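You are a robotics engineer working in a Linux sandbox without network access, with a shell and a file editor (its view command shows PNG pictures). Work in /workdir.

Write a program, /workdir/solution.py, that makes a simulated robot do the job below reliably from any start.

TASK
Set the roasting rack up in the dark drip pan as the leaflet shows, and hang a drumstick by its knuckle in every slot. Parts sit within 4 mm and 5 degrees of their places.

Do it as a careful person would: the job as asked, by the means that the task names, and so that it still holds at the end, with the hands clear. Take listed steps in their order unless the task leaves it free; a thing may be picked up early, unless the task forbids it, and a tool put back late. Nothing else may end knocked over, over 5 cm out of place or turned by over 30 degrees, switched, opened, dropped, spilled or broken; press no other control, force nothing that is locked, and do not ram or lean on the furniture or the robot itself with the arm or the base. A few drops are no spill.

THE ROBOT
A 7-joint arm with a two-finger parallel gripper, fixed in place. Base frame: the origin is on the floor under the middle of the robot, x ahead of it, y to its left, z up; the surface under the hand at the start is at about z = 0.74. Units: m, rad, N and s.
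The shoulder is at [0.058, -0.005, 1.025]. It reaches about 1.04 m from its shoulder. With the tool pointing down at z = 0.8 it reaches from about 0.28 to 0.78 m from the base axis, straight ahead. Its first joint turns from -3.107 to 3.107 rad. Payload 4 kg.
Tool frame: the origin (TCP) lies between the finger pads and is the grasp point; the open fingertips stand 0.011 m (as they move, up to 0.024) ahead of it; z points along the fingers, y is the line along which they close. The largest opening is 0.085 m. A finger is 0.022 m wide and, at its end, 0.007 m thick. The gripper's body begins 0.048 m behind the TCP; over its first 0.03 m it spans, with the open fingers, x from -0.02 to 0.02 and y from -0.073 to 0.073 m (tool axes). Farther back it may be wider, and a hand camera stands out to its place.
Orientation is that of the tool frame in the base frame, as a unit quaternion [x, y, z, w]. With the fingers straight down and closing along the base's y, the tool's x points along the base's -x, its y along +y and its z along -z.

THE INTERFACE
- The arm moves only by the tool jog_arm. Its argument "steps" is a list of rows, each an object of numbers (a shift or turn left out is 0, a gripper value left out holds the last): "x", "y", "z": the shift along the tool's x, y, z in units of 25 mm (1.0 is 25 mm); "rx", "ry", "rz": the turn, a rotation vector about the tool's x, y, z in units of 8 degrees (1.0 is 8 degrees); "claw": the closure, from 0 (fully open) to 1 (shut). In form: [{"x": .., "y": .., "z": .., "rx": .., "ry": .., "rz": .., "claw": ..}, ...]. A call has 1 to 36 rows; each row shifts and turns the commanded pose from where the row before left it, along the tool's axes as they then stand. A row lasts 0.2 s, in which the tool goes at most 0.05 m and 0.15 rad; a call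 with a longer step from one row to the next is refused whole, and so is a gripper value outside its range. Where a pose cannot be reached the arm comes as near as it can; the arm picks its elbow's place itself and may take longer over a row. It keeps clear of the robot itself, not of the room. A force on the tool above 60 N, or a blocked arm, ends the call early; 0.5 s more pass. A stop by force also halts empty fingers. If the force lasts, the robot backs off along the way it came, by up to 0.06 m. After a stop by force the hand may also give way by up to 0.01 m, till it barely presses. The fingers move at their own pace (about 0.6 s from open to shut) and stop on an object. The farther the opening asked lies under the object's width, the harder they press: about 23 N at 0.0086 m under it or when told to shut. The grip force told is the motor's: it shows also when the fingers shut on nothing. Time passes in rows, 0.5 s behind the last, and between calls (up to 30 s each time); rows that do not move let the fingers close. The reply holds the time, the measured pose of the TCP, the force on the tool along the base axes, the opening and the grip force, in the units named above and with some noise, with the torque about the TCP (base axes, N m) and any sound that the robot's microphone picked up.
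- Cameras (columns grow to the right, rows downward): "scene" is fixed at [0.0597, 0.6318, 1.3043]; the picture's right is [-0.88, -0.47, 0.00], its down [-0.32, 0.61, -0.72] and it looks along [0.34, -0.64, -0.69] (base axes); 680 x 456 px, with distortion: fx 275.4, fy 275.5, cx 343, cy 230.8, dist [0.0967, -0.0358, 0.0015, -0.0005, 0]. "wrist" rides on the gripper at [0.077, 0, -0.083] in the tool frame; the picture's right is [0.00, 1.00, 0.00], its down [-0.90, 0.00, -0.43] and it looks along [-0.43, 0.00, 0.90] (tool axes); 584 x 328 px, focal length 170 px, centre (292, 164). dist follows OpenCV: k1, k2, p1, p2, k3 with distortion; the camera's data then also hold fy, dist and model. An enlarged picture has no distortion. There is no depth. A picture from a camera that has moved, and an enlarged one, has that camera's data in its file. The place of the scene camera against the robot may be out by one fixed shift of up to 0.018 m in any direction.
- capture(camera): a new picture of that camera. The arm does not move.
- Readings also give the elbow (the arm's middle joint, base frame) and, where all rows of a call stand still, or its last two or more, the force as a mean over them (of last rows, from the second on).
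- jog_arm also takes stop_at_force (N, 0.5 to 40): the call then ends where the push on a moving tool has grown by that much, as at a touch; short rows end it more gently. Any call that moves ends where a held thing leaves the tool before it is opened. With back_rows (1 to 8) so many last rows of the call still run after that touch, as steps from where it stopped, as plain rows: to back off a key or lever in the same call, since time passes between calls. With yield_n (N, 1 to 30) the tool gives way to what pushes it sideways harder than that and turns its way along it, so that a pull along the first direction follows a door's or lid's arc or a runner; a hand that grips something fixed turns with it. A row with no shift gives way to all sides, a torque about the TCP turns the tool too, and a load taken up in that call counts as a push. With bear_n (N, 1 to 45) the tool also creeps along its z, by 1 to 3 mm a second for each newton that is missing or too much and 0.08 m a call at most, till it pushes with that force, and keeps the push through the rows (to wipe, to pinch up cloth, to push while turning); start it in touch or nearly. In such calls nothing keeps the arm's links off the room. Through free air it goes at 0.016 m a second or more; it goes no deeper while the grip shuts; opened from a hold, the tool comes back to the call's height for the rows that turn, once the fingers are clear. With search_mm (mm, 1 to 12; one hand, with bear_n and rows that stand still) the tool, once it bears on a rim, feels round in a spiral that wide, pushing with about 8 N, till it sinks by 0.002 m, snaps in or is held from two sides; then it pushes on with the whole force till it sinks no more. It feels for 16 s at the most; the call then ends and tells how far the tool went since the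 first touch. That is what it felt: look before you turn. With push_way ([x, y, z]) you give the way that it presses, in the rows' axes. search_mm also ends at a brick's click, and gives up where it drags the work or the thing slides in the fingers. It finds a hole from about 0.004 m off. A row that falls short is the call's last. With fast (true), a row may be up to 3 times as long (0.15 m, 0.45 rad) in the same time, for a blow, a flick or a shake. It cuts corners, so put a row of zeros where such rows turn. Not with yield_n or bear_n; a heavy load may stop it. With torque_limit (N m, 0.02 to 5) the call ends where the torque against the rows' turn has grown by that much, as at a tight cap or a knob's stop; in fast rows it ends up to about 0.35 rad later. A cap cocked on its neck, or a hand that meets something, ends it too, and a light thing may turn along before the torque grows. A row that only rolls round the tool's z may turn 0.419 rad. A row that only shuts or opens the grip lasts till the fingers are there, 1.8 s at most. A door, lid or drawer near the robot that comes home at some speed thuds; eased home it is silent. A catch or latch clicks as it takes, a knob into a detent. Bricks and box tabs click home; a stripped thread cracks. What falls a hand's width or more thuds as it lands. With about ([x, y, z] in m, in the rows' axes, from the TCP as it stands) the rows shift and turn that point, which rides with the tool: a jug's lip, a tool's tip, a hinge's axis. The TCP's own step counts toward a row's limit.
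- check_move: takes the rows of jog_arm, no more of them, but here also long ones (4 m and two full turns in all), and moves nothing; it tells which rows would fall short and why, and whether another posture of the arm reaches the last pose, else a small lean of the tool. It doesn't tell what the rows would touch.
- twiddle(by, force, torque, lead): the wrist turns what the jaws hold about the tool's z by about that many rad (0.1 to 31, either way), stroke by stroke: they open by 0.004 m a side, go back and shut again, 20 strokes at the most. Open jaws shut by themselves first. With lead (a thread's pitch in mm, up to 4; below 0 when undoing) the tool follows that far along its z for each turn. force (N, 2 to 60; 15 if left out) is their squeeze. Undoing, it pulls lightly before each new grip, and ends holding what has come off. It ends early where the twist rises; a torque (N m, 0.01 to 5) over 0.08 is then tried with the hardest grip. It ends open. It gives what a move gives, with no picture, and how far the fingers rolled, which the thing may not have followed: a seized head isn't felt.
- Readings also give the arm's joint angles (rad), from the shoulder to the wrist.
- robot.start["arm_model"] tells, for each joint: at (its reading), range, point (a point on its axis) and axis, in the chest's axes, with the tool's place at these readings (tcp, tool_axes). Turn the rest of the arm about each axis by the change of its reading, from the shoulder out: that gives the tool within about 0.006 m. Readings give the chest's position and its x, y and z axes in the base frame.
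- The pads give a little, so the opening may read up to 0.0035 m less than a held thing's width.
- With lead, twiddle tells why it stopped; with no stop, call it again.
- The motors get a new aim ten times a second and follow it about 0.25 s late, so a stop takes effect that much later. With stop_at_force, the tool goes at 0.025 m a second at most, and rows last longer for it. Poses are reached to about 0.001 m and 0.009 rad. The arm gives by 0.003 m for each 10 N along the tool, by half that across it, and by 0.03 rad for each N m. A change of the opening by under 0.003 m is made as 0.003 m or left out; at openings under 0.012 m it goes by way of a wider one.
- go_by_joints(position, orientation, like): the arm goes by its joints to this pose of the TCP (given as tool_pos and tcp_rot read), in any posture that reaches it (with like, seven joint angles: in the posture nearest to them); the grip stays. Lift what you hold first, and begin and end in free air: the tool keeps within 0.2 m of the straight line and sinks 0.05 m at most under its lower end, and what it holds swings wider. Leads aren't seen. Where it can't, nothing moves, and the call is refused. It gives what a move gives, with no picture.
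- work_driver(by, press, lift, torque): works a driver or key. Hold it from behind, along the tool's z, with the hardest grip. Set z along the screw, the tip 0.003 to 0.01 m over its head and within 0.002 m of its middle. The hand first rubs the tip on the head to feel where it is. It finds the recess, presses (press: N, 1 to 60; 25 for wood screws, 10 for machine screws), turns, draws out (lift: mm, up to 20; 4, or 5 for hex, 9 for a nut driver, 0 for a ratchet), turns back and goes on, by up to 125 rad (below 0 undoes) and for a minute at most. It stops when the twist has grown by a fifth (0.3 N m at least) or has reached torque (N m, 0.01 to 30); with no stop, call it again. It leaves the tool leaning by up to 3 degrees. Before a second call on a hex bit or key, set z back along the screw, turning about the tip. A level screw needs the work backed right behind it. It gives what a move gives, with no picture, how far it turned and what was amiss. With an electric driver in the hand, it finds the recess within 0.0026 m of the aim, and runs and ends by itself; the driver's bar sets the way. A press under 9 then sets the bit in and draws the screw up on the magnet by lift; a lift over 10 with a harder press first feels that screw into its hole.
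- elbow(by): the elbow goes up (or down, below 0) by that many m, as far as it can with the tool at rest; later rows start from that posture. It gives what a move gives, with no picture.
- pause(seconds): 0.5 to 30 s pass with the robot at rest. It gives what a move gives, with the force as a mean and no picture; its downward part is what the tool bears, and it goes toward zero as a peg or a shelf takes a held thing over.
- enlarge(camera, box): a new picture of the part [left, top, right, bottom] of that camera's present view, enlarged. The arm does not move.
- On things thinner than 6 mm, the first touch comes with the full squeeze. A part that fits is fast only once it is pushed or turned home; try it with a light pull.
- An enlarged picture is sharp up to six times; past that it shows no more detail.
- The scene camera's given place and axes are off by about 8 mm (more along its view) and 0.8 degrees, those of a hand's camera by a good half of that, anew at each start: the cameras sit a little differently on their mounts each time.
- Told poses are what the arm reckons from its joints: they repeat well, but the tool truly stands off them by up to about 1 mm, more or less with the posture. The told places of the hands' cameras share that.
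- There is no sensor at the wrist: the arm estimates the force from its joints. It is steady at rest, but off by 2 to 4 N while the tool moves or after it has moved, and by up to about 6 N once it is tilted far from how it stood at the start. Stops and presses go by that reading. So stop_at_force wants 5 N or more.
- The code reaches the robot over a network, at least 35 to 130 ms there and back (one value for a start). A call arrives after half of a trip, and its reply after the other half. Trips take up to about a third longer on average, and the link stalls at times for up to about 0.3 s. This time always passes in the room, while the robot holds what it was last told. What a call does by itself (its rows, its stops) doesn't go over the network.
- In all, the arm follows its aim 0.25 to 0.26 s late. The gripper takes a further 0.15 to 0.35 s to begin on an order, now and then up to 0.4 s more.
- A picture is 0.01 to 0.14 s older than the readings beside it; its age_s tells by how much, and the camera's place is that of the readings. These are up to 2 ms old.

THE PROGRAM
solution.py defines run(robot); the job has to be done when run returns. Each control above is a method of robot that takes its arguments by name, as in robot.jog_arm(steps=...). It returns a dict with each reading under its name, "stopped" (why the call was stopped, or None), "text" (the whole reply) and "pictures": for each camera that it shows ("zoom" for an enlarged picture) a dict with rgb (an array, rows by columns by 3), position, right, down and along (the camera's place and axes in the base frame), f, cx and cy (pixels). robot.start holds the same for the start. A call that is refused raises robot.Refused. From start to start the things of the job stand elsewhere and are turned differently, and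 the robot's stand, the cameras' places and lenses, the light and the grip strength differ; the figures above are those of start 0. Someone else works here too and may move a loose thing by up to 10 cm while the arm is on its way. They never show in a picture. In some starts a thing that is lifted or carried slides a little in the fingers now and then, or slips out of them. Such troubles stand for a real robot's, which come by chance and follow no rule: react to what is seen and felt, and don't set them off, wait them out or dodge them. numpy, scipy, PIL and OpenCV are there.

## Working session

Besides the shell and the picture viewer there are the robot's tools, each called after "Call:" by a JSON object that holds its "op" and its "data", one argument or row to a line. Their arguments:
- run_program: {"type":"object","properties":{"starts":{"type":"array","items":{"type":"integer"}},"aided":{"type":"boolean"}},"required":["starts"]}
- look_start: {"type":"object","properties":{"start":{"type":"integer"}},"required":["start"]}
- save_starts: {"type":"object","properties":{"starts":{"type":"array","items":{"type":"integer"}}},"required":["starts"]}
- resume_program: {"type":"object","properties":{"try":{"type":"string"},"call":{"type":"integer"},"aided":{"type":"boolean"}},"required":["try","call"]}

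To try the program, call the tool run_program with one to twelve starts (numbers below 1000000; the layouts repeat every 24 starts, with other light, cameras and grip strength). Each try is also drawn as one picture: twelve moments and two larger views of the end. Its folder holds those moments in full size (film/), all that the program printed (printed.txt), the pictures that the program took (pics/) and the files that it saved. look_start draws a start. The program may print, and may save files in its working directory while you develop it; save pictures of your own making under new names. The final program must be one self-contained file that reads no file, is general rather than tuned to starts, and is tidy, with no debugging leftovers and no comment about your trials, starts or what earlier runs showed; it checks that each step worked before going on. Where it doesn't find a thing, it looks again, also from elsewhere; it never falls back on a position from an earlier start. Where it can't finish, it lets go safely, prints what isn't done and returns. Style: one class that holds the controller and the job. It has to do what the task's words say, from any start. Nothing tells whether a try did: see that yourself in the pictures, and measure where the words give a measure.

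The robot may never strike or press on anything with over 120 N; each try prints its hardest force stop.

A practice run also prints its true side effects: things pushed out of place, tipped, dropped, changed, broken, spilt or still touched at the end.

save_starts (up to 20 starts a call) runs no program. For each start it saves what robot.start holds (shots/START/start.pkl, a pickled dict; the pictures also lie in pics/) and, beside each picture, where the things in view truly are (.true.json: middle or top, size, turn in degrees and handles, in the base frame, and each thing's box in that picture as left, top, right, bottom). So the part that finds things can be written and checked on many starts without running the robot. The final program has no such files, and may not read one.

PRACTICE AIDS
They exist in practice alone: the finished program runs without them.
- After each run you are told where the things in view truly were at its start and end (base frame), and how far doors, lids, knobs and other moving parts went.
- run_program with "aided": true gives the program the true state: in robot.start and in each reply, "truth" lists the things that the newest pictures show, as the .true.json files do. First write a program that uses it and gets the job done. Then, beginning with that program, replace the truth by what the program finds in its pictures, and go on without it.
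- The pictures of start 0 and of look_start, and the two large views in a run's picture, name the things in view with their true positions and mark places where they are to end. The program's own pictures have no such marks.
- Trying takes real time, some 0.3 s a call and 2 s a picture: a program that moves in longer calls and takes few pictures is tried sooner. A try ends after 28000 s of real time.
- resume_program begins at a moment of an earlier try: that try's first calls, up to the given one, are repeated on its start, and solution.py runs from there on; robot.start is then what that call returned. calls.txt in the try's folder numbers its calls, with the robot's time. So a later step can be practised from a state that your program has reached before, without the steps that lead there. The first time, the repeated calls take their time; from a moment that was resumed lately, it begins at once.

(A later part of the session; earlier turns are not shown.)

```bash
cd /workdir; cat dev/job.py
```

```text
# ---------------------------------------------------------------- the job
FRAME_GRASP = shift(0.001, 0, 0.111) @ turn(Y, -32) @ pose((0, 0, 0), -UP, -X)
PLATE_GRASP = shift(0, 0, 0.028) @ turn(X, 14) @ pose((0, 0, 0), -UP, Y)
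STICK_GRASP = pose((0, 0.011, 0), -Y, UP)
PLATE_SEAT = shift(0, 0, 0.129)
KNUCKLE_X, KNUCKLE_Z = 0.036, 0.0065
WIDE_OPEN = 0.0855


class RackBuilder:
    """Moves the arm, looks and does the job. A step that doesn't work raises RuntimeError and is tried anew."""

    def __init__(self, robot):
        self.robot, self.arm = robot, make_arm(robot.start)
        self.held = self.way_out = None
        self.read(robot.start)
        self.lens = make_view(robot.start["pictures"]["wrist"])
        self.camera, self.mount = inv(self.tool) @ self.lens.told, np.eye(4)
        self.board = self.pan = self.stand = self.plate = None
        self.spare_frames, self.frames, self.lying, self.hung = [], {}, [], {}

    def build(self):
        parts = [("finding the pan", self.survey), ("the far frame", self.set_frame, 1), ("the near frame", self.set_frame, -1),
                 ("the plate", self.set_plate)]
        for name, *step in parts:
            if not self.attempt(name, *step):
                print("Not done: the rack isn't set up and no drumstick hangs.")
                return
        for side in (-1, 1):
            self.fill(side)
        centred = self.attempt("centring the plate", self.centre_plate)
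        checked = self.attempt("the last look", self.inspect)
        if len(self.hung) < 8:
            print(f"Not done: {8 - len(self.hung)} of the slots have no drumstick.")
        elif centred and checked:
            print("Done: the rack stands and eight drumsticks hang in it.")

    def attempt(self, name, step, *args, tries=5):
        for _ in range(tries):
            try:
                step(*args)
                return True
            except (RuntimeError, self.robot.Refused) as trouble:
                print(f"Trouble with {name}: {trouble}")
                self.recover()
        print(f"Not done: {name}.")
        return False

    def recover(self):
        """Brings the hand into free air and puts down what it holds."""
        for _ in range(3):
            try:
                self.back_out()
                if self.held:
                    self.put_down()
                return
            except (RuntimeError, self.robot.Refused) as trouble:
                print(f"Trouble with letting go: {trouble}")

    # ------------------------------------------------------------ moving

    def read(self, reply):
        self.tool = shift(*reply["tool_pos"])
        self.tool[:3, :3] = Rotation.from_quat(reply["tcp_rot"]).as_matrix()
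        self.joints, self.width = np.array(reply["joint angles"]), reply["gripper_width"]
        stopped = reply.get("stopped")
        if self.held and (self.width < self.held.least_width or "left the tool" in (stopped or "")):
            self.held = None
            raise RuntimeError("it slipped out of the fingers")
        return stopped

    def jog(self, *way, step=0.03, **limits):
        """Goes straight through these poses. Tells why it stopped short, if it did."""
        rows = []
        for A, B in zip((self.tool, *way), way):
            distance, angle = gap(A, B)
            count = int(max(distance / step, angle / 6.5)) + 1
            poses = [between(A, B, k / count) for k in range(count + 1)]
            rows += [untwist(inv(P) @ Q) / np.repeat([0.025, np.radians(8)], 3) for P, Q in zip(poses, poses[1:])]
        for first in range(0, len(rows), 36):
            steps = [dict(zip(("x", "y", "z", "rx", "ry", "rz"), row.tolist())) for row in rows[first:first + 36]]
            stopped = self.read(self.robot.jog_arm(steps=steps, **limits))
            if stopped:
                return stopped
        return None

    def go(self, *way, **options):
        stopped = self.jog(*way, **options)
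        distance, angle = gap(self.tool, way[-1])
        if distance > 0.006 or angle > 3:
            raise RuntimeError(stopped or "the arm fell short")

    def back_out(self):
        way_out, self.way_out = self.way_out, None
        if way_out is not None:
            self.go(way_out, step=0.015)

    def grip(self, width):
        self.read(self.robot.jog_arm(steps=[{"claw": float(np.clip(1 - width / WIDE_OPEN, 0, 1))}]))

    def take(self, thing, body, opening, widths):
        """Shuts the fingers to an opening on the thing at this pose, whose body is a set of points."""
        self.grip(opening)
        if not widths[0] < self.width < widths[1]:
            self.grip(widths[1] + 0.012)
            raise RuntimeError("the fingers didn't close on it")
        self.held = SimpleNamespace(grasp=inv(thing) @ self.tool, body=body, least_width=widths[0], home=thing)

    def release(self, opening):
        self.held = None
        self.grip(opening)

    def put_down(self):
        """Sets the held thing down: a drumstick at a free place, a part where it came from."""
        down = self.free_place() if self.held.body is SKIN else self.held.home @ self.held.grasp
        self.travel(moved(down, 0.06 * UP), down)
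        self.way_out = self.tool
        self.go(moved(down, 0.03 * UP))
        self.jog(down, step=0.01, stop_at_force=6)
        self.release(self.width + 0.014)
        self.back_out()

    def room(self, without=None):
        """What stands in the hand's way, as far as it is known."""
        boxes = [(shift(0, 0, BOARD), (0.15, -1, -0.1), (1.5, 1, 0))]
        if self.board is not None:
            leaflet = self.board @ shift(0, 0.176) @ turn(X, -17)
            boxes += [(leaflet, (-0.25, 0, 0), (0.25, 0.2, 0.27)), (self.pan, *PAN_BOX)]
        if self.stand is not None:
            boxes.append((self.stand, *STAND_BOX))
        for frame in self.spare_frames + [self.pan @ seat for seat in self.frames.values()]:
            boxes += [(frame, *box) for box in FRAME_BOXES]
        if self.plate is not None and self.plate is not without:
            boxes += [(self.plate, *box) for box in PLATE_BOXES]
        hanging = [self.plate @ knuckle @ inv(KNUCKLE_AT) for knuckle in self.hung.values()]
        return SimpleNamespace(boxes=boxes, sticks=[T for T in self.lying if T is not without] + hanging)

    def travel(self, goal, *then):
        """Goes over whatever is in the way to a pose, in a posture that also suits the poses that follow it."""
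        room, points = self.room(), hand_points(self.width)[::3]
        if self.held:
            points = np.vstack([points, carry(inv(self.held.grasp), self.held.body)])
        routes = []
        for level in (0.0, 0.92, 0.97, 1.02, 1.08, 1.15):
            start, end = self.raised(self.tool, level), self.raised(goal, level)
            options = postures(self.arm, start)[0]
            first = self.joints if start is self.tool else options[np.abs(options - self.joints).sum(1).argmin()]
            last, margin = posture(self.arm, [end, goal, *then])
            if margin < 0.03:
                continue
            path = [tool_at(self.arm, q) for q in np.linspace(first, last, int(np.abs(last - first).max() / 0.07) + 3)]
            way = [between(self.tool, start, k / 4) for k in range(4)] + path + [between(end, goal, k / 4) for k in range(1, 5)]
            free = np.array([clearance(room, carry(T, points)) for T in way])
            run = np.r_[0, np.cumsum([gap(A, B)[0] for A, B in zip(way, way[1:])])]
            wanted = np.minimum(0.03, np.minimum(free[0] + 0.1 * run, free[-1] + 0.1 * (run[-1] - run)))
            routes.append(((free / np.maximum(wanted, 0.004))[1:].min(), start, end, last))
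            if routes[-1][0] > 0.8:
                break
        worth, start, end, last = max(routes, key=lambda route: route[0], default=(0, None, None, None))
        if worth < 0.3:
            raise RuntimeError("there is no free way")
        if start is not self.tool:
            self.go(start)
        self.swing(last)
        if end is not goal or gap(self.tool, goal)[0] > 0.006:
            self.go(goal)

    def raised(self, T, level):
        """T lifted to a level, and drawn in as far as the arm needs to reach it there."""
        if T[2, 3] >= level:
            return T
        inward = unit((self.arm.shoulder - T[:3, 3]) * (1, 1, 0))
        poses = [moved(T, (level - T[2, 3]) * UP + d * inward) for d in np.arange(0, 0.15, 0.015)]
        return next((P for P in poses if posture(self.arm, [P])[1] > 0.12), poses[0])

    def swing(self, joints):
        """Goes evenly by the joints, in pieces so short that the robot has no cause to choose another way."""
        half = (self.joints + joints) / 2
        middle, goal = tool_at(self.arm, half), tool_at(self.arm, joints)
        if gap(middle, between(self.tool, goal, 0.5))[0] > 0.1 or middle[2, 3] < min(self.tool[2, 3], goal[2, 3]) - 0.03:
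            self.swing(half)
            self.swing(joints)
            return
        try:
            stopped = self.read(self.robot.go_by_joints(position=goal[:3, 3].tolist(), like=joints.tolist(),
                                                        orientation=Rotation.from_matrix(goal[:3, :3]).as_quat().tolist()))
        except self.robot.Refused:
            self.go(*(tool_at(self.arm, q) for q in np.linspace(self.joints, joints, 7)[1:]))
            return
        if stopped:
            raise RuntimeError(stopped)

    # ------------------------------------------------------------ looking

    def look(self, points=None):
        """A view by the hand's camera, enlarged to these points if some are given."""
        self.lens.pose, box = self.tool @ self.camera @ self.mount, np.zeros((2, 2))
        if points is not None:
            pixels = project(self.lens, points)[0]
            box = np.clip([pixels.min(0) - 12, pixels.max(0) + 12], 0, self.lens.free.shape[::-1])
        if (box[1] - box[0]).min() > 20:
            reply, name = self.robot.enlarge(camera="wrist", box=box.ravel().tolist()), "zoom"
        else:
            reply, name = self.robot.capture(camera="wrist"), "wrist"
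        hand = [carry(self.tool, [(x, *point) for x in span for point in outline]) for outline, span in hand_parts(self.width)[:12]]
        return make_view(reply["pictures"][name], self.mount, hand)

    def face(self, target, distance, yaw=0, lean=0):
        """Brings the camera over a target, turned and leaning about as asked, so that it shows clear of the fingers."""
        for more_yaw, more_lean in itertools.product((0, 15, -15, 30, -30), (0, 10, -10, 20, -20)):
            eye = target @ turn(UP, yaw + more_yaw) @ turn(X, lean + more_lean) @ shift(0, 0, distance) @ turn(X, 165)
            tool = eye @ inv(self.camera)
            if posture(self.arm, [tool])[1] > 0.12 and clearance(self.room(), carry(tool, hand_points(self.width))) > 0.03:
                self.travel(tool)
                return
        raise RuntimeError("there is no place to look from")

    def views(self, target, distance, points=None, yaw=0):
        """Views of a target, each from another place."""
        for more_yaw, lean, farther in ((0, 0, 0), (45, 15, 0.03), (-45, 15, 0.03), (0, -15, 0.08)):
            self.face(target, distance + farther, yaw + more_yaw, lean)
            yield self.look(points)

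    def search_pan(self, view, region, half):
        """The pan, with its y away from the robot, or None."""
        outward = np.degrees(np.arctan2(region[1, 3], region[0, 3]))
        guesses = search(view, RIM, shift(0, 0, BOARD), region, half, np.arange(outward - 180, outward, 3), count=3)
        pan, score = best_fit([view], RIM, guesses, (8, 8, 0, 0, 0, 2), WIDE_REACHES)
        return pan if score > 0.5 and colour_at(view, carry(pan, SOCKETS * (0.8, 0.6, 0))).max() < 130 else None

    def survey(self):
        """Finds the pan, and by it how the hand's camera sits on its mount."""
        ahead = shift(0.5, 0.15, BOARD)
        scene = make_view(self.robot.capture(camera="scene")["pictures"]["scene"])
        rough = self.search_pan(scene, ahead, (0.3, 0.4))
        for view in self.views(ahead @ turn(UP, -70) if rough is None else rough, 0.42):
            pan = self.search_pan(view, ahead, (0.3, 0.4))
            if pan is not None and fit_pan([view], pan)[2] >= 3:
                break
        else:
            raise RuntimeError("the pan isn't in sight")
        self.board = self.pan = pan
        views = []
        for x, distance, yaw in ((0.2, 0.36, 0), (0, 0.24, 80), (0, 0.42, 0), (0, 0.24, -80), (-0.24, 0.36, 0)):
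            self.face(pan @ shift(x), distance, yaw)
            views.append(self.look(carry(pan, corners(*PAN_BOX))))
            if x:
                self.spot_sticks(self.look())
        pan, change, count = fit_pan(views, pan, loose=1.0)
        if count < 14:
            raise RuntimeError("the views of the pan disagree")
        self.board, self.pan, self.mount = pan, pan, self.mount @ change

    def spot_pan(self, view):
        """Follows the pan, which may have moved. Tells whether the view shows it."""
        pan, score = fit([view], RIM, self.pan, (8, 8, 0, 0, 0, 2), WIDE_REACHES)
        if score < 0.65:
            pan = self.search_pan(view, self.pan, (0.15, 0.15))
        if pan is not None:
            self.pan = fit_pan([view], pan if pan[:3, 1] @ self.pan[:3, 1] > 0 else pan @ turn(UP, 180))[0]
        return pan is not None

    def find_rack(self):
        """Looks where the pan is, and whether the frames that were set in it stand there."""
        standing = {}
        for view in self.views(self.pan, 0.33, carry(self.pan, corners((-0.07, -0.14, 0), (0.07, 0.14, 0.13))), yaw=80):
            if self.spot_pan(view):
                fits = {end: self.fit_frame(view, self.pan @ shift(0, end * 0.122, 0.004)) for end in self.frames}
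                standing.update({end: inv(self.pan) @ frame for end, (frame, score) in fits.items() if score > 0.55})
                self.frames.update(standing)
                if len(standing) == len(self.frames):
                    return
        self.frames = standing
        raise RuntimeError("the pan or a frame in it isn't in sight")

    @staticmethod
    def fit_frame(view, feet):
        return best_fit([view], FRAME, [feet @ turn(X, lean) for lean in (-2, 0, 2)], (0.7, 0.7, 0, 1.5, 0, 0.3), REACHES[2:])

    def spot_stand(self, view):
        """Follows the stand and the frames in it. Tells whether the view shows it."""
        stand, score = (None, 0) if self.stand is None else fit([view], STAND, self.stand, (5, 5, 0, 0, 0, 3))
        if score < 0.6:
            guesses = search(view, STAND, self.board @ shift(0, 0, 0.03), self.board, (0.5, 0.2), np.arange(-45, 45, 3), count=2)
            stand, score = best_fit([view], STAND, guesses, (5, 5, 0, 0, 0, 3))
        if score >= 0.6:
            fits = [self.fit_frame(view, stand @ shift(0, y, -0.025)) for y in (0.04, -0.04)]
            self.stand, self.spare_frames = stand, [frame for frame, score in fits if score > 0.55]
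< truncated lines 290-378 >
...:
                self.held.grasp = inv(frame) @ self.tool
            hide(view, [carry(frame, self.held.body)])
            seen, score = fit([view], RIM, pan, (3, 3, 0, 0, 0, 0.5))
            if score > 0.5 and gap(seen, pan)[0] < 0.003:
                return
            self.find_rack()
        raise RuntimeError("the pan doesn't stay in place")

    def set_plate(self):
        if len(self.frames) < 2:
            raise RuntimeError("a frame is missing")
        self.grip(0.04)
        self.pick_plate()
        self.seat_plate()
        self.check_plate()

    def pick_plate(self):
        if not any(self.spot_plate(view) for view in self.views(self.board @ shift(-0.33), 0.38)):
            raise RuntimeError("the plate isn't in sight")
        for _ in range(3):
            expected = self.plate
            grasps = [expected @ turn(UP, yaw) @ PLATE_GRASP for yaw in (0, 180)]
            grasp = max(grasps, key=lambda T: min(posture(self.arm, [moved(T, 0.13 * UP), T])[1], 0.3) + 0.1 * T[:3, 0] @ self.pan[:3, 1])
            self.plate = expected = grasp @ inv(PLATE_GRASP)
            self.travel(moved(grasp, 0.13 * UP), grasp)
            if not self.spot_plate(self.look()):
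                raise RuntimeError("the plate isn't where it was")
            distance, angle = gap(self.plate, expected)
            if distance < 0.015 and angle < 8:
                break
        else:
            raise RuntimeError("the plate doesn't stay in place")
        grasp, self.way_out = self.plate @ PLATE_GRASP, moved(self.plate @ PLATE_GRASP, 0.07 * UP)
        self.go(moved(grasp, 0.04 * UP))
        self.go(grasp, stop_at_force=10)
        self.take(self.plate, PLATE.outline(UP)[0], 0, (0.009, 0.015))
        self.plate = None
        self.back_out()

    def seat_plate(self):
        pins = np.mean([carry(frame, (0, 0, 0.133))[1] for frame in self.frames.values()])
        for x, y in ((0, 0), (0, 0), (0, 0.003), (0, -0.003), (0.002, 0), (-0.002, 0)):
            seats = [self.pan @ shift(x, y + pins) @ PLATE_SEAT @ turn(UP, yaw) for yaw in (0, 180)]
            seat = max(seats, key=lambda T: min(posture(self.arm, [T @ PLATE_GRASP])[1], 0.3) + 0.1 * T[:3, 1] @ self.pan[:3, 1])
            self.measure_plate()
            self.travel(moved(seat @ self.held.grasp, 0.05 * UP), seat @ self.held.grasp)
            self.measure_plate()
            down = seat @ self.held.grasp
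            self.go(moved(down, 0.02 * UP))
            self.way_out = moved(down, 0.05 * UP)
            touched = self.jog(moved(down, 0.015 * UP), moved(down, -0.008 * UP), step=0.005, stop_at_force=10)
            self.measure_plate()
            plate = inv(seat) @ self.tool @ inv(self.held.grasp)
            if touched and carry(plate, corners(*PLATE_BOXES[0]))[:, 2].max() < 0.006:
                self.plate = seat
                self.release(0.03)
                self.back_out()
                return
            self.back_out()
        raise RuntimeError("the plate doesn't go onto the pins")

    def measure_plate(self):
        """Looks how the plate sits in the fingers."""
        plate = self.tool @ inv(self.held.grasp)
        slid = [plate @ shift(0, 0, 0.012 - drop) @ turn(X, pitch) @ shift(0, 0, -0.012) for drop in (0, 0.005) for pitch in (0, -4, 4, -9, 9)]
        plate, score = best_fit([self.look()], PLATE, slid, (1, 3, 3, 3, 1, 1))
        if score < 0.5:
            raise RuntimeError("the plate doesn't show in the fingers")
        self.held.grasp = inv(plate) @ self.tool

    def check_plate(self):
        """Looks at the plate from both sides, and gives its shift and turn from its place on the pan."""
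        views = []
        for yaw in (-70, 70):
            self.face(self.pan @ shift(0, 0, 0.06), 0.32, yaw, 30)
            hidden = [carry(self.plate, corners(*PLATE_BOXES[0]))] + [carry(T, SKIN) for T in self.room().sticks]
            views.append(self.look(carry(self.pan, corners((-0.085, -0.1425, 0), (0.085, 0.1425, 0.13)))))
        plate, score = fit(views, PLATE, self.plate, (3, 3, 3, 2, 2, 2))
        for view in views:
            hide(view, hidden)
        self.pan = fit_pan(views, self.pan)[0]
        off = untwist(inv(self.pan @ PLATE_SEAT) @ (plate if plate[:3, 1] @ self.pan[:3, 1] > 0 else plate @ turn(UP, 180)))
        if score < 0.5 or abs(off[2]) > 0.004 or np.degrees(np.abs(off[3:]).max()) > 2:
            raise RuntimeError("the plate doesn't sit on the frames")
        self.plate = self.pan @ PLATE_SEAT @ twist(off * (1, 1, 0, 0, 0, 1))
        return off

    def centre_plate(self):
        """Shifts the plate to the middle of the play that it has on the frames."""
        for _ in range(3):
            off = self.check_plate()
            if abs(off[1]) < 0.0025:
                return
            self.nudge(self.plate @ shift(0, 0, 0.008), X, 0.022, 0.008, -off[1] * self.plate[:3, 1])
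        raise RuntimeError("the plate doesn't stay in the middle")

    def nudge(self, tips, across, opening, pinch, by):
        """Pinches what stands between the fingertips at a pose, closing across an axis of it, and shifts that."""
        tools = [tips @ shift(0, 0, finger_tip(pinch)) @ pose((0, 0, 0), -UP, way * np.cross(UP, across)) for way in (1, -1)]
        down = max(tools, key=lambda T: posture(self.arm, [moved(T, 0.04 * UP), T])[1])
        self.grip(opening)
        self.travel(moved(down, 0.04 * UP), down)
        self.way_out = self.tool
        self.go(moved(down, 0.02 * UP))
        self.go(down, step=0.01, stop_at_force=6)
        self.grip(pinch)
        self.jog(moved(self.tool, by), step=0.003)
        self.grip(opening)
        self.way_out = moved(self.tool, 0.04 * UP)
        self.back_out()

    # ------------------------------------------------------------ the drumsticks

    def fill(self, side):
        """Hangs a drumstick in each slot of a side, and sets the knuckles right."""
        for _ in range(3):
            for y in SLOTS:
                self.attempt("a drumstick", self.hang, side, y)
            self.attempt("setting the knuckles right", self.dress, side)
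            if all((side, y) in self.hung for y in SLOTS):
                return

    def hang(self, side, y):
        if (side, y) in self.hung:
            return
        self.pick_stick(side)
        outward = side * self.plate[:3, 0]
        down = self.plan_hang(side, y)
        self.travel(moved(down, 0.06 * outward + 0.015 * UP), down)
        view = self.look()
        self.measure_stick(view)
        hide(view, [carry(self.tool @ inv(self.held.grasp), SKIN)])
        if not self.follow_plate(view):
            raise RuntimeError("the plate isn't where it was")
        down, grasp = self.plan_hang(side, y), self.held.grasp
        self.go(moved(down, 0.04 * outward + 0.005 * UP))
        self.way_out = moved(down, 0.06 * outward + 0.005 * UP)
        self.go(moved(down, 0.005 * UP), step=0.01, stop_at_force=7)
        self.measure_stick(self.look())
        slid = (self.tool @ inv(self.held.grasp) @ KNUCKLE_AT - self.tool @ inv(grasp) @ KNUCKLE_AT)[:3, 3]
        if np.linalg.norm(slid) > 0.008:
            raise RuntimeError("it slid in the fingers")
        self.go(moved(down, (0.001 - slid[2]) * UP))
        self.release(0.051)
        self.way_out = self.tool @ shift(0, 0, -0.06)
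        self.back_out()
        knuckle = self.find_knuckle(self.look(), side, y)
        if knuckle is not None:
            self.hung[side, y] = knuckle
        else:
            self.inspect()
        if (side, y) not in self.hung:
            raise RuntimeError("it doesn't hang in its slot")

    def pick_stick(self, side):
        """Takes a drumstick by its belly and lifts it, with the camera over its knuckle if there is room."""
        self.grip(0.058)
        plan = self.plan_pick(side)
        for _ in range(4):
            if plan is None:
                for x in (side * 0.22, -side * 0.22, 0):
                    for view in self.views(self.board @ shift(x), 0.34):
                        self.spot_sticks(view)
                        plan = self.plan_pick(side)
                        if plan:
                            break
                    if plan:
                        break
                else:
                    raise RuntimeError("no drumstick is in reach")
            expected = plan[1]
            self.travel(moved(expected, 0.08 * UP), expected)
            self.spot_sticks(self.look())
            plan = self.plan_pick(side, near=expected)
            if plan and gap(plan[1], expected)[0] < 0.015 and gap(plan[1], expected)[1] < 15:
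                break
        else:
            raise RuntimeError("the drumsticks don't stay in place")
        stick, down = plan
        self.way_out = moved(down, 0.08 * UP)
        self.go(moved(down, 0.04 * UP))
        self.go(down, step=0.02, stop_at_force=10)
        self.take(stick, SKIN, 0.0365, (0.0385, 0.048))
        self.lying = [T for T in self.lying if T is not stick]
        self.back_out()
        self.measure_stick(self.look())

    def plan_pick(self, side, near=None):
        """The lying drumstick that is best to take next and the tool's pose on it, or None."""
        def rank(stick):
            x, y, _ = carry(inv(self.pan), stick[:3, 3])
            return near is None or gap(stick, near)[0] > 0.03, x * side < 0, -y

        hand = hand_points(0.058)
        handy = [(0, pitch, roll) for roll in (0, 10, -10) for pitch in ((8, 4, 0) if side > 0 else (4, 0))]
        makeshift = list(itertools.product((0, 180), (0, -15, -30, -45), (0, 20, -20, 40, -40)))
        for options, stick in itertools.product((handy, makeshift), sorted(self.lying, key=rank)):
            room = self.room(without=stick)
            for flip, pitch, roll in options:
                down = stick @ turn(UP, roll) @ turn(Y, flip) @ turn(X, pitch) @ STICK_GRASP
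                way = [moved(down, height * UP) for height in (0.08, 0.05, 0.025, 0)]
                if (clearance(room, swept(hand[hand[:, 2] < -0.03], way)) > 0.008 and clearance(room, swept(hand, way)) > 0.001
                        and posture(self.arm, way[::3])[1] > 0.1):
                    return stick, down
        return None

    def measure_stick(self, view):
        """Looks how the drumstick sits in the fingers."""
        stick = self.tool @ inv(self.held.grasp)
        slid = [stick @ shift(0, -abs(pitch) / 6000) @ turn(X, pitch) for pitch in (0, *range(-60, 61, 8))]
        stick, score = best_fit([view], STICK, slid, (1, 2, 2, 6, 1.5, 2), (0.008, 0.006, 0.004, 0.003, 0.002, 0.0015))
        if score < 0.5:
            raise RuntimeError("the drumstick doesn't show in the fingers")
        self.held.grasp = inv(stick) @ self.tool

    def plan_hang(self, side, y):
        """The tool's pose that sets the held knuckle on a slot, as upright as leaves room for the fingers to open."""
        room, open_room, hand = self.room(), self.room(without=self.plate), hand_points(0.051)
        slot = self.plate @ shift(side * (KNUCKLE_X - 0.002), y, KNUCKLE_Z) @ turn(UP, -90 * side)
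        outward, plans = side * self.plate[:3, 0], []
        for tilt, roll in itertools.product((10, 13, 16, 20, 25, 30, 35), range(-20, 51, 10)):
            stick = slot @ turn(X, tilt) @ turn(UP, -side * roll) @ inv(KNUCKLE_AT)
            down = stick @ self.held.grasp
            margin = posture(self.arm, [moved(down, 0.06 * outward + 0.015 * UP), down])[1]
            if margin > 0.08:
                free = min(clearance(room, swept(hand, [down, moved(down, 0.03 * outward)])),
                           clearance(open_room, swept(SKIN, [stick, moved(stick, 0.015 * outward)])))
                if free > 0.0015:
                    ease = 1000 * min(free, 0.004) + 20 * min(margin, 0.22) - 0.12 * tilt - 0.02 * abs(roll)
                    plans.append((ease + 0.5 * (gap(down, self.tool)[1] < 5), down))
        if not plans:
            raise RuntimeError("it can't be hung as it is held")
        return max(plans, key=lambda plan: plan[0])[1]

    def free_place(self):
        """The tool's pose that lays the held drumstick on the board, clear of the rest and with its knuckle to the pan."""
        room, hand, plans = self.room(), hand_points(0.058), []
        others = SimpleNamespace(boxes=room.boxes[1:], sticks=room.sticks)
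        for side, x, y, flip in itertools.product((-1, 1), (0.215, 0.3), np.arange(-0.11, 0.111, 0.01), (0, 180)):
            stick = self.board @ shift(side * x, y) @ turn(UP, -90 * side) @ LYING @ turn(UP, flip)
            down = stick @ self.held.grasp
            if down[2, 2] < -0.3:
                free = min(clearance(others, carry(stick, SKIN)), 0.02)
                plans.append((free - 0.02 * gap(stick, self.held.home)[0], down))
        for _, down in sorted(plans, key=lambda plan: -plan[0]):
            way = [moved(down, 0.06 * UP), down]
            if posture(self.arm, way)[1] > 0.08 and clearance(others, swept(hand, way)) > 0.001:
                return down
        return self.held.home @ STICK_GRASP

    def find_knuckle(self, view, side, y):
        """The pose, in the plate's axes, of the knuckle that a view shows on a slot, or None."""
        guesses = [self.plate @ shift(side * x, y, KNUCKLE_Z) @ turn(UP, yaw)
                   for x in np.arange(0.028, 0.053, 0.004) for yaw in (60, 90, 120)]
        knuckle, score = best_fit([view], KNUCKLE, guesses, (2, 1.5, 0, 0, 0, 20), REACHES[2:])
        top = np.c_[arc(0.006, 0.004, 0, 315, 8), np.full(8, 0.005)]
        return inv(self.plate) @ knuckle if score > 0.6 and is_flesh(view, carry(knuckle, top)) else None

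    def inspect(self):
        """Looks from above which slots have a knuckle, and where."""
        for view in self.views(self.plate, 0.26, carry(self.plate, corners(*PLATE_BOXES[0])), yaw=80):
            if self.follow_plate(view):
                found = {(side, y): self.find_knuckle(view, side, y) for side in (-1, 1) for y in SLOTS}
                self.hung = {slot: knuckle for slot, knuckle in found.items() if knuckle is not None}
                return
        raise RuntimeError("the plate isn't in sight")

    def dress(self, side):
        """Shifts the knuckles of a side along their slots to where the leaflet has them."""
        for _ in range(4):
            self.inspect()
            astray = [knuckle for (s, _), knuckle in self.hung.items() if s == side and abs(side * knuckle[0, 3] - KNUCKLE_X) > 0.002]
            if not astray:
                return
            for knuckle in astray:
                width = 2 * np.hypot(0.0135 * knuckle[1, 0], 0.01 * knuckle[1, 1])
                self.nudge(self.plate @ shift(*knuckle[:2, 3], 0.002), Y, 0.037, width - 0.004,
                           (side * KNUCKLE_X - knuckle[0, 3]) * self.plate[:3, 0])
        raise RuntimeError("a knuckle doesn't stay in its place")


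def run(robot):
    RackBuilder(robot).build()
```

```bash
cd /workdir; sed -n 286,382p dev/job.py
```

```text
            stand, score = best_fit([view], STAND, guesses, (5, 5, 0, 0, 0, 3))
        if score >= 0.6:
            fits = [self.fit_frame(view, stand @ shift(0, y, -0.025)) for y in (0.04, -0.04)]
            self.stand, self.spare_frames = stand, [frame for frame, score in fits if score > 0.55]
        return score >= 0.6

    def spot_plate(self, view):
        """Finds the plate where it lies. Tells whether the view shows it."""
        spread = (5, 5, 4, 4, 3, 3)
        plate, score = (None, 0) if self.plate is None else fit([view], PLATE, self.plate, spread, WIDE_REACHES)
        if score < 0.65:
            guesses = search(view, PLATE, self.board @ shift(0, 0, 0.003), self.board, (0.6, 0.25), np.arange(0, 180, 3), 3, 0.004)
            tilted = [T @ turn(X, a) @ turn(Y, b) for T in guesses for a, b in ((0, 0), (6, 0), (-6, 0), (0, 9), (0, -9))]
            plate, score = best_fit([view], PLATE, tilted, spread, WIDE_REACHES)
        if score >= 0.65:
            self.plate = plate
        return score >= 0.65

    def spot_sticks(self, view):
        """Brings the list of lying drumsticks up to date where the view shows the board."""
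        found, axis = [], np.outer(np.linspace(-0.03, 0.05, 9), UP)
        for guess in search(view, STICK, shift(0, 0, self.board[2, 3]) @ LYING, self.board, (0.5, 0.22), np.arange(0, 360, 6), 14, 0.004):
            stick, score = best_fit([view], STICK, [guess, guess @ turn(UP, 180)], (4, 0, 4, 0, 5, 0))
            if score > 0.55 and shows(view, carry(stick, SKIN)) > 0.85 and is_flesh(view, carry(stick, axis)):
                found.append((score, stick if stick[2, 1] > 0 else stick @ turn(UP, 180)))
        unseen = [T for T in self.lying if shows(view, carry(T, SKIN)) < 0.98]
        self.lying = []
        for stick in [stick for _, stick in sorted(found, key=lambda item: -item[0])] + unseen:
            if clearance(SimpleNamespace(boxes=[], sticks=self.lying), carry(stick, axis)) > 0.002:
                self.lying.append(stick)

    def follow_plate(self, view):
        """Follows the plate on its frames. Tells whether the view shows it there."""
        plate, score = fit([view], PLATE, self.plate, (3, 3, 0, 0, 0, 1))
        if score > 0.5:
            self.plate = plate
        return score > 0.5

    # ------------------------------------------------------------ the rack

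    def set_frame(self, end):
        self.grip(0.04)
        if end not in self.frames:
            self.pick_frame()
            self.seat_frame(end)
        self.find_rack()

    def pick_frame(self):
        if not any(self.spot_stand(view) and self.spare_frames for view in self.views(self.board @ shift(0.22), 0.36)):
            raise RuntimeError("no frame shows in the stand")
        grasp = self.spare_frames[0] @ FRAME_GRASP
        self.travel(grasp @ shift(0, 0, -0.07), grasp, moved(grasp, 0.05 * UP))
        expected, points = self.spare_frames[0], carry(self.stand, corners((-0.06, -0.06, -0.03), (0.06, 0.06, 0.11)))
        if not (self.spot_stand(self.look(points)) and self.spare_frames) or gap(self.spare_frames[0], expected)[0] > 0.012:
            raise RuntimeError("the frame isn't where it was")
        frame = self.stand @ shift(0, np.copysign(0.04, (inv(self.stand) @ expected)[1, 3]), -0.025)
        grasp, self.way_out = frame @ FRAME_GRASP, self.tool
        self.go(grasp @ shift(0, 0, -0.05))
        self.go(grasp, stop_at_force=12)
        self.take(frame, np.vstack([corners(*box) for box in FRAME_BOXES]), 0, (0.004, 0.01))
        self.spare_frames.pop(0)
        self.way_out = moved(self.tool, 0.045 * UP)
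        self.back_out()

    def seat_frame(self, end):
        for x in (0, 0, 0.003, -0.003, 0):
            self.measure_frame(end)
            seat = self.pan @ shift(x, end * 0.122, 0.004)
            down = seat @ self.held.grasp
            self.go(moved(down, 0.05 * UP), moved(down, 0.036 * UP))
            self.way_out = moved(down, 0.05 * UP)
            self.jog(moved(down, 0.03 * UP), moved(down, -0.005 * UP), step=0.005, stop_at_force=10)
            if self.tool[2, 3] < down[2, 3] + 0.008:
                self.release(0.03)
                self.frames[end], self.way_out = inv(self.pan) @ seat, self.tool @ shift(0, 0, -0.07)
                self.back_out()
                return
            self.back_out()
        raise RuntimeError("the legs don't go into the sockets")

    def measure_frame(self, end):
        """Looks how the frame sits in the fingers, where its foot mirrors the board against the dark pan."""
        for _ in range(3):
            pan = self.pan
            over = pan @ shift(-0.043, end * 0.085, 0.06) @ FRAME_GRASP
            self.travel(over, pan @ shift(0, end * 0.122) @ FRAME_GRASP)
            frame = self.tool @ inv(FRAME_GRASP)
            view = self.look(carry(frame, corners((-0.06, -0.01, -0.01), (-0.045, 0.01, 0.125))))
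            view.free[2:-2, 2:-2] = 1
            slid = [frame @ shift(0, 0, 0.11 - drop) @ turn(Y, pitch) @ shift(0, 0, -0.11)
                    for drop in np.arange(0, 0.013, 0.002) for pitch in (0, -1.5, 1.5, -3, 3, -5, 5, -7, 7, -9, 9)]
            frame, score = best_fit([view], FRAME_END, slid, (2, 0.5, 1, 0.2, 1, 0), (0.003, 0.002, 0.001, 0.0007))
            if score > 0.5:
                self.held.grasp = inv(frame) @ self.tool
            hide(view, [carry(frame, self.held.body)])
            seen, score = fit([view], RIM, pan, (3, 3, 0, 0, 0, 0.5))
            if score > 0.5 and gap(seen, pan)[0] < 0.003:
```

```bash
cd /workdir; cat dev/geo.py dev/shapes.py
```

```text
"""Builds the roasting rack in its drip pan and hangs the eight drumsticks in it.

Rack axes: x across the pan (the slots run along it), y along the pan and away from the robot, z up from the board.
"""
import itertools
from types import SimpleNamespace

import cv2
import numpy as np
from scipy.optimize import least_squares
from scipy.spatial.transform import Rotation

X, Y, UP = np.eye(3)
inv = np.linalg.inv


# ---------------------------------------------------------------- poses

def unit(v):
    v = np.asarray(v, float)
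    return v / np.maximum(np.linalg.norm(v, axis=-1, keepdims=True), 1e-12)


def shift(x=0.0, y=0.0, z=0.0):
    T = np.eye(4)
    T[:3, 3] = x, y, z
    return T


def twist(by):
    """The pose given by three shifts and a rotation vector."""
    T = shift(*by[:3])
    T[:3, :3] = Rotation.from_rotvec(by[3:]).as_matrix()
    return T


def untwist(T):
    return np.r_[T[:3, 3], Rotation.from_matrix(T[:3, :3]).as_rotvec()]


def turn(axis, degrees):
    return twist(np.r_[0, 0, 0, axis * np.radians(degrees)])


def pose(origin, z, x):
    """The pose at origin with this z axis, and its x axis as near to x as may be."""
    z = unit(z)
    x = unit(x - z * (x @ z))
    T = shift(*origin)
    T[:3, :3] = np.column_stack([x, np.cross(z, x), z])
    return T


def moved(T, by):
    return shift(*by) @ T


def carry(T, points):
    return np.asarray(points, float) @ T[:3, :3].T + T[:3, 3]


def gap(A, B):
    """Distance and angle (degrees) between two poses."""
    by = untwist(inv(A) @ B)
    return np.linalg.norm(by[:3]), np.degrees(np.linalg.norm(by[3:]))


def between(A, B, part):
    return A @ twist(part * untwist(inv(A) @ B))


def corners(low, high):
    return np.array(list(itertools.product(*zip(low, high))), float)


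# ---------------------------------------------------------------- the things
# A shape gives its outline, as points and tangents, for an eye's place in its own axes. Its tint, if it has one, is the
# colour by which it stands out from what lies round it.

def trace(line, step=0.004):
    """Evenly spaced points and tangents of a line through given points."""
    line = np.array(line, float)
    line = np.c_[line, np.zeros((len(line), 3 - line.shape[1]))]
    run = np.r_[0, np.cumsum(np.linalg.norm(np.diff(line, axis=0), axis=1))]
    marks = np.linspace(0, run[-1], 2 * max(int(run[-1] / step), 1) + 1)[1::2]
    behind, points, ahead = (np.column_stack([np.interp(marks + d, run, c) for c in line.T]) for d in (-3e-4, 0, 3e-4))
    return points, unit(ahead - behind)


def arc(x, y, start, end, count=9):
    angles = np.radians(np.linspace(start, end, count))
    return np.c_[x * np.cos(angles), y * np.sin(angles)]


def oval(x, y, radius, centre, step):
    """A level rectangle with these half sizes and round corners, anticlockwise."""
    ring = np.vstack([arc(radius, radius, 90 * k, 90 * k + 90) + (a * (x - radius), b * (y - radius))
                      for k, (a, b) in enumerate(((1, 1), (-1, 1), (-1, -1), (1, -1)))])
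    points, along = trace([*ring, ring[0]], step)
    return points + centre, along


def joined(*lines):
    return tuple(np.vstack(part) for part in zip(*lines))


def box_edges(low, high, eye, step):
    """The edges of a box that the eye sees."""
    ends, lines = np.array([low, high]), []
    facing = np.array([eye < ends[0], eye > ends[1]])
    for k, m, n in itertools.product(range(3), (0, 1), (0, 1)):
        i, j = (k + 1) % 3, (k + 2) % 3
        if facing[m, i] or facing[n, j]:
            line = ends.copy()
            line[:, i], line[:, j] = ends[m, i], ends[n, j]
            lines.append(trace(line, step))
    return lines


def shape(outline, tint=None):
    return SimpleNamespace(outline=outline if callable(outline) else lambda eye: outline, tint=tint)


# The pan's origin is under its middle, on the board.
BOARD = 0.752
SOCKETS = np.array([(x, y, 0.0295) for x in (-0.042, 0.042) for y in (-0.122, 0.122)])
PAN_BOX = ((-0.085, -0.1425, 0), (0.085, 0.1425, 0.02))
RIM = shape(oval(0.0827, 0.1394, 0.0174, (0, 0, 0.0186), 0.006), tint=(-1, -1, -1))

# The stand's origin is in the middle of its top, a frame's between its feet.
STAND_BOX = ((-0.0575, -0.0575, -0.03), (0.0575, 0.0575, 0))
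STAND_HOLES = joined(*(oval(0.004, 0.004, 0.004, (x, y, 0), 0.003) for x in (-0.042, 0.042) for y in (-0.04, 0.04)))
STAND = shape(lambda eye: joined(*box_edges(*STAND_BOX, eye, 0.005), STAND_HOLES))
FRAME_BOXES = [((-0.049, -0.0035, 0.097), (0.049, 0.0035, 0.133)),
               ((-0.045, -0.003, 0), (-0.039, 0.003, 0.097)), ((0.039, -0.003, 0), (0.045, 0.003, 0.097))]


def frame_outline(eye):
    lines = box_edges((-0.049, -0.0035, 0.097), (0.049, 0.0035, 0.122), eye, 0.003)
    for x, side in itertools.product((-0.042, 0.042), (-1, 1)):
        foot = (x, 0, 0) + side * 0.003 * unit(np.cross(UP, eye - (x, 0, 0)))
        lines.append(trace([foot + 0.03 * UP, foot + 0.092 * UP], 0.003))
    return joined(*lines)


FRAME = shape(frame_outline)
FRAME_END = shape(joined(trace(arc(0.003, 0.003, 105, 255) - (0.042, 0), 0.0006),
                         *(trace([(-0.042, y, 0.002), (-0.042, y, 0.022)], 0.005) for y in (-0.003, 0.003)),
                         *(trace([(-0.049, -0.002, z), (-0.049, 0.002, z)], 0.0006) for z in (0.0975, 0.1215))))

# The plate's origin is in the middle of its upper face.
SLOTS = (0.084, 0.028, -0.028, -0.084)
PLATE_BOXES = [((-0.055, -0.135, -0.003), (0.055, 0.135, 0)), ((-0.006, -0.035, 0), (0.006, 0.035, 0.022))]


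def plate_edge(side):
    line = [(0, -0.135), *(arc(0.008, 0.008, -90, 0) + (0.047, -0.127))]
    for y in sorted(SLOTS):
        line += [(0.055, y - 0.012), (0.049, y - 0.008), *(arc(0.008, 0.008, 270, 90) + (0.028, y)),
                 (0.049, y + 0.008), (0.055, y + 0.012)]
    return trace(side * np.array([*line, *(arc(0.008, 0.008, 0, 90) + (0.047, 0.127)), (0, 0.135)]))


PLATE = shape(joined(plate_edge(1), plate_edge(-1),
                     *(oval(0.0036, 0.0052, 0.003, (x, y, 0), 0.003) for x in (-0.03, 0.03) for y in (-0.122, 0.122))))

# A drumstick's origin is in its belly, with z toward the knuckle, whose top lies BONE away.
# Its profile: distance from that top, half width (x), half thickness (y), bend of the middle line (x).
BONE = 0.081
DRUM = np.array([(0, 1, 4, 8.5, 13, 17, 23, 34, 42, 51, 59, 68, 77, 85, 93, 101, 108, 114, 120, 123),
                 (4, 9.6, 13, 14, 11.8, 7.3, 6.2, 7.9, 10.5, 14, 16.9, 19.6, 22, 23.3, 23.3, 22.6, 21.2, 19, 14.5, 5),
                 (3, 7.3, 9.4, 10, 9.2, 6.4, 5.8, 7, 9.2, 12.1, 15.2, 17.9, 19.5, 20.1, 20.1, 19.8, 19, 17.2, 12.5, 4.5),
                 (0, 0, 0, 0, 0, 0, 0, 0, -0.3, -0.9, -1.7, -2.4, -2.4, -1.9, -1.2, -0.4, 0.6, 1.1, 1.1, 1.1)]).T / 1000
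SKIN = np.vstack([np.c_[arc(a, b, 0, 330, 12) + (c, 0), np.full(12, BONE - d)] for d, a, b, c in DRUM])
KNUCKLE_AT = shift(0, 0, BONE - 0.0085)
LYING = shift(0, 0, 0.02) @ turn(X, 96)


def stick_outline(eye):
    rings, slope = trace(DRUM[:, :2], 0.0015)
    d, a = rings[:, :2].T
    b, c = (np.interp(d, DRUM[:, 0], DRUM[:, k]) for k in (2, 3))
    flare = slope[:, 1] / slope[:, 0] / a
    facing = (c - eye[0]) / a - 1j * eye[1] / b
    cosine = (flare * (d + eye[2] - BONE) - 1) / np.abs(facing)
    angle = np.angle(facing) + np.outer((1, -1), np.arccos(np.clip(cosine, -1, 1)))
    points = np.stack(np.broadcast_arrays(c + a * np.cos(angle), b * np.sin(angle), BONE - d), -1)
    normals = np.stack(np.broadcast_arrays(np.cos(angle) / a, np.sin(angle) / b, flare), -1)
    points, normals = (v[:, np.abs(cosine) < 1].reshape(-1, 3) for v in (points, normals))
    return points, unit(np.cross(eye - points, normals))


def knuckle_outline(eye):
    radii = np.array([0.014, 0.0102, 0.0085])
    ring = carry(pose((0, 0, 0), eye / radii, X), np.c_[arc(1, 1, 0, 360, 37), np.zeros(37)])
    return trace(ring * radii, 0.002)


STICK = shape(stick_outline)
KNUCKLE = shape(knuckle_outline)
```

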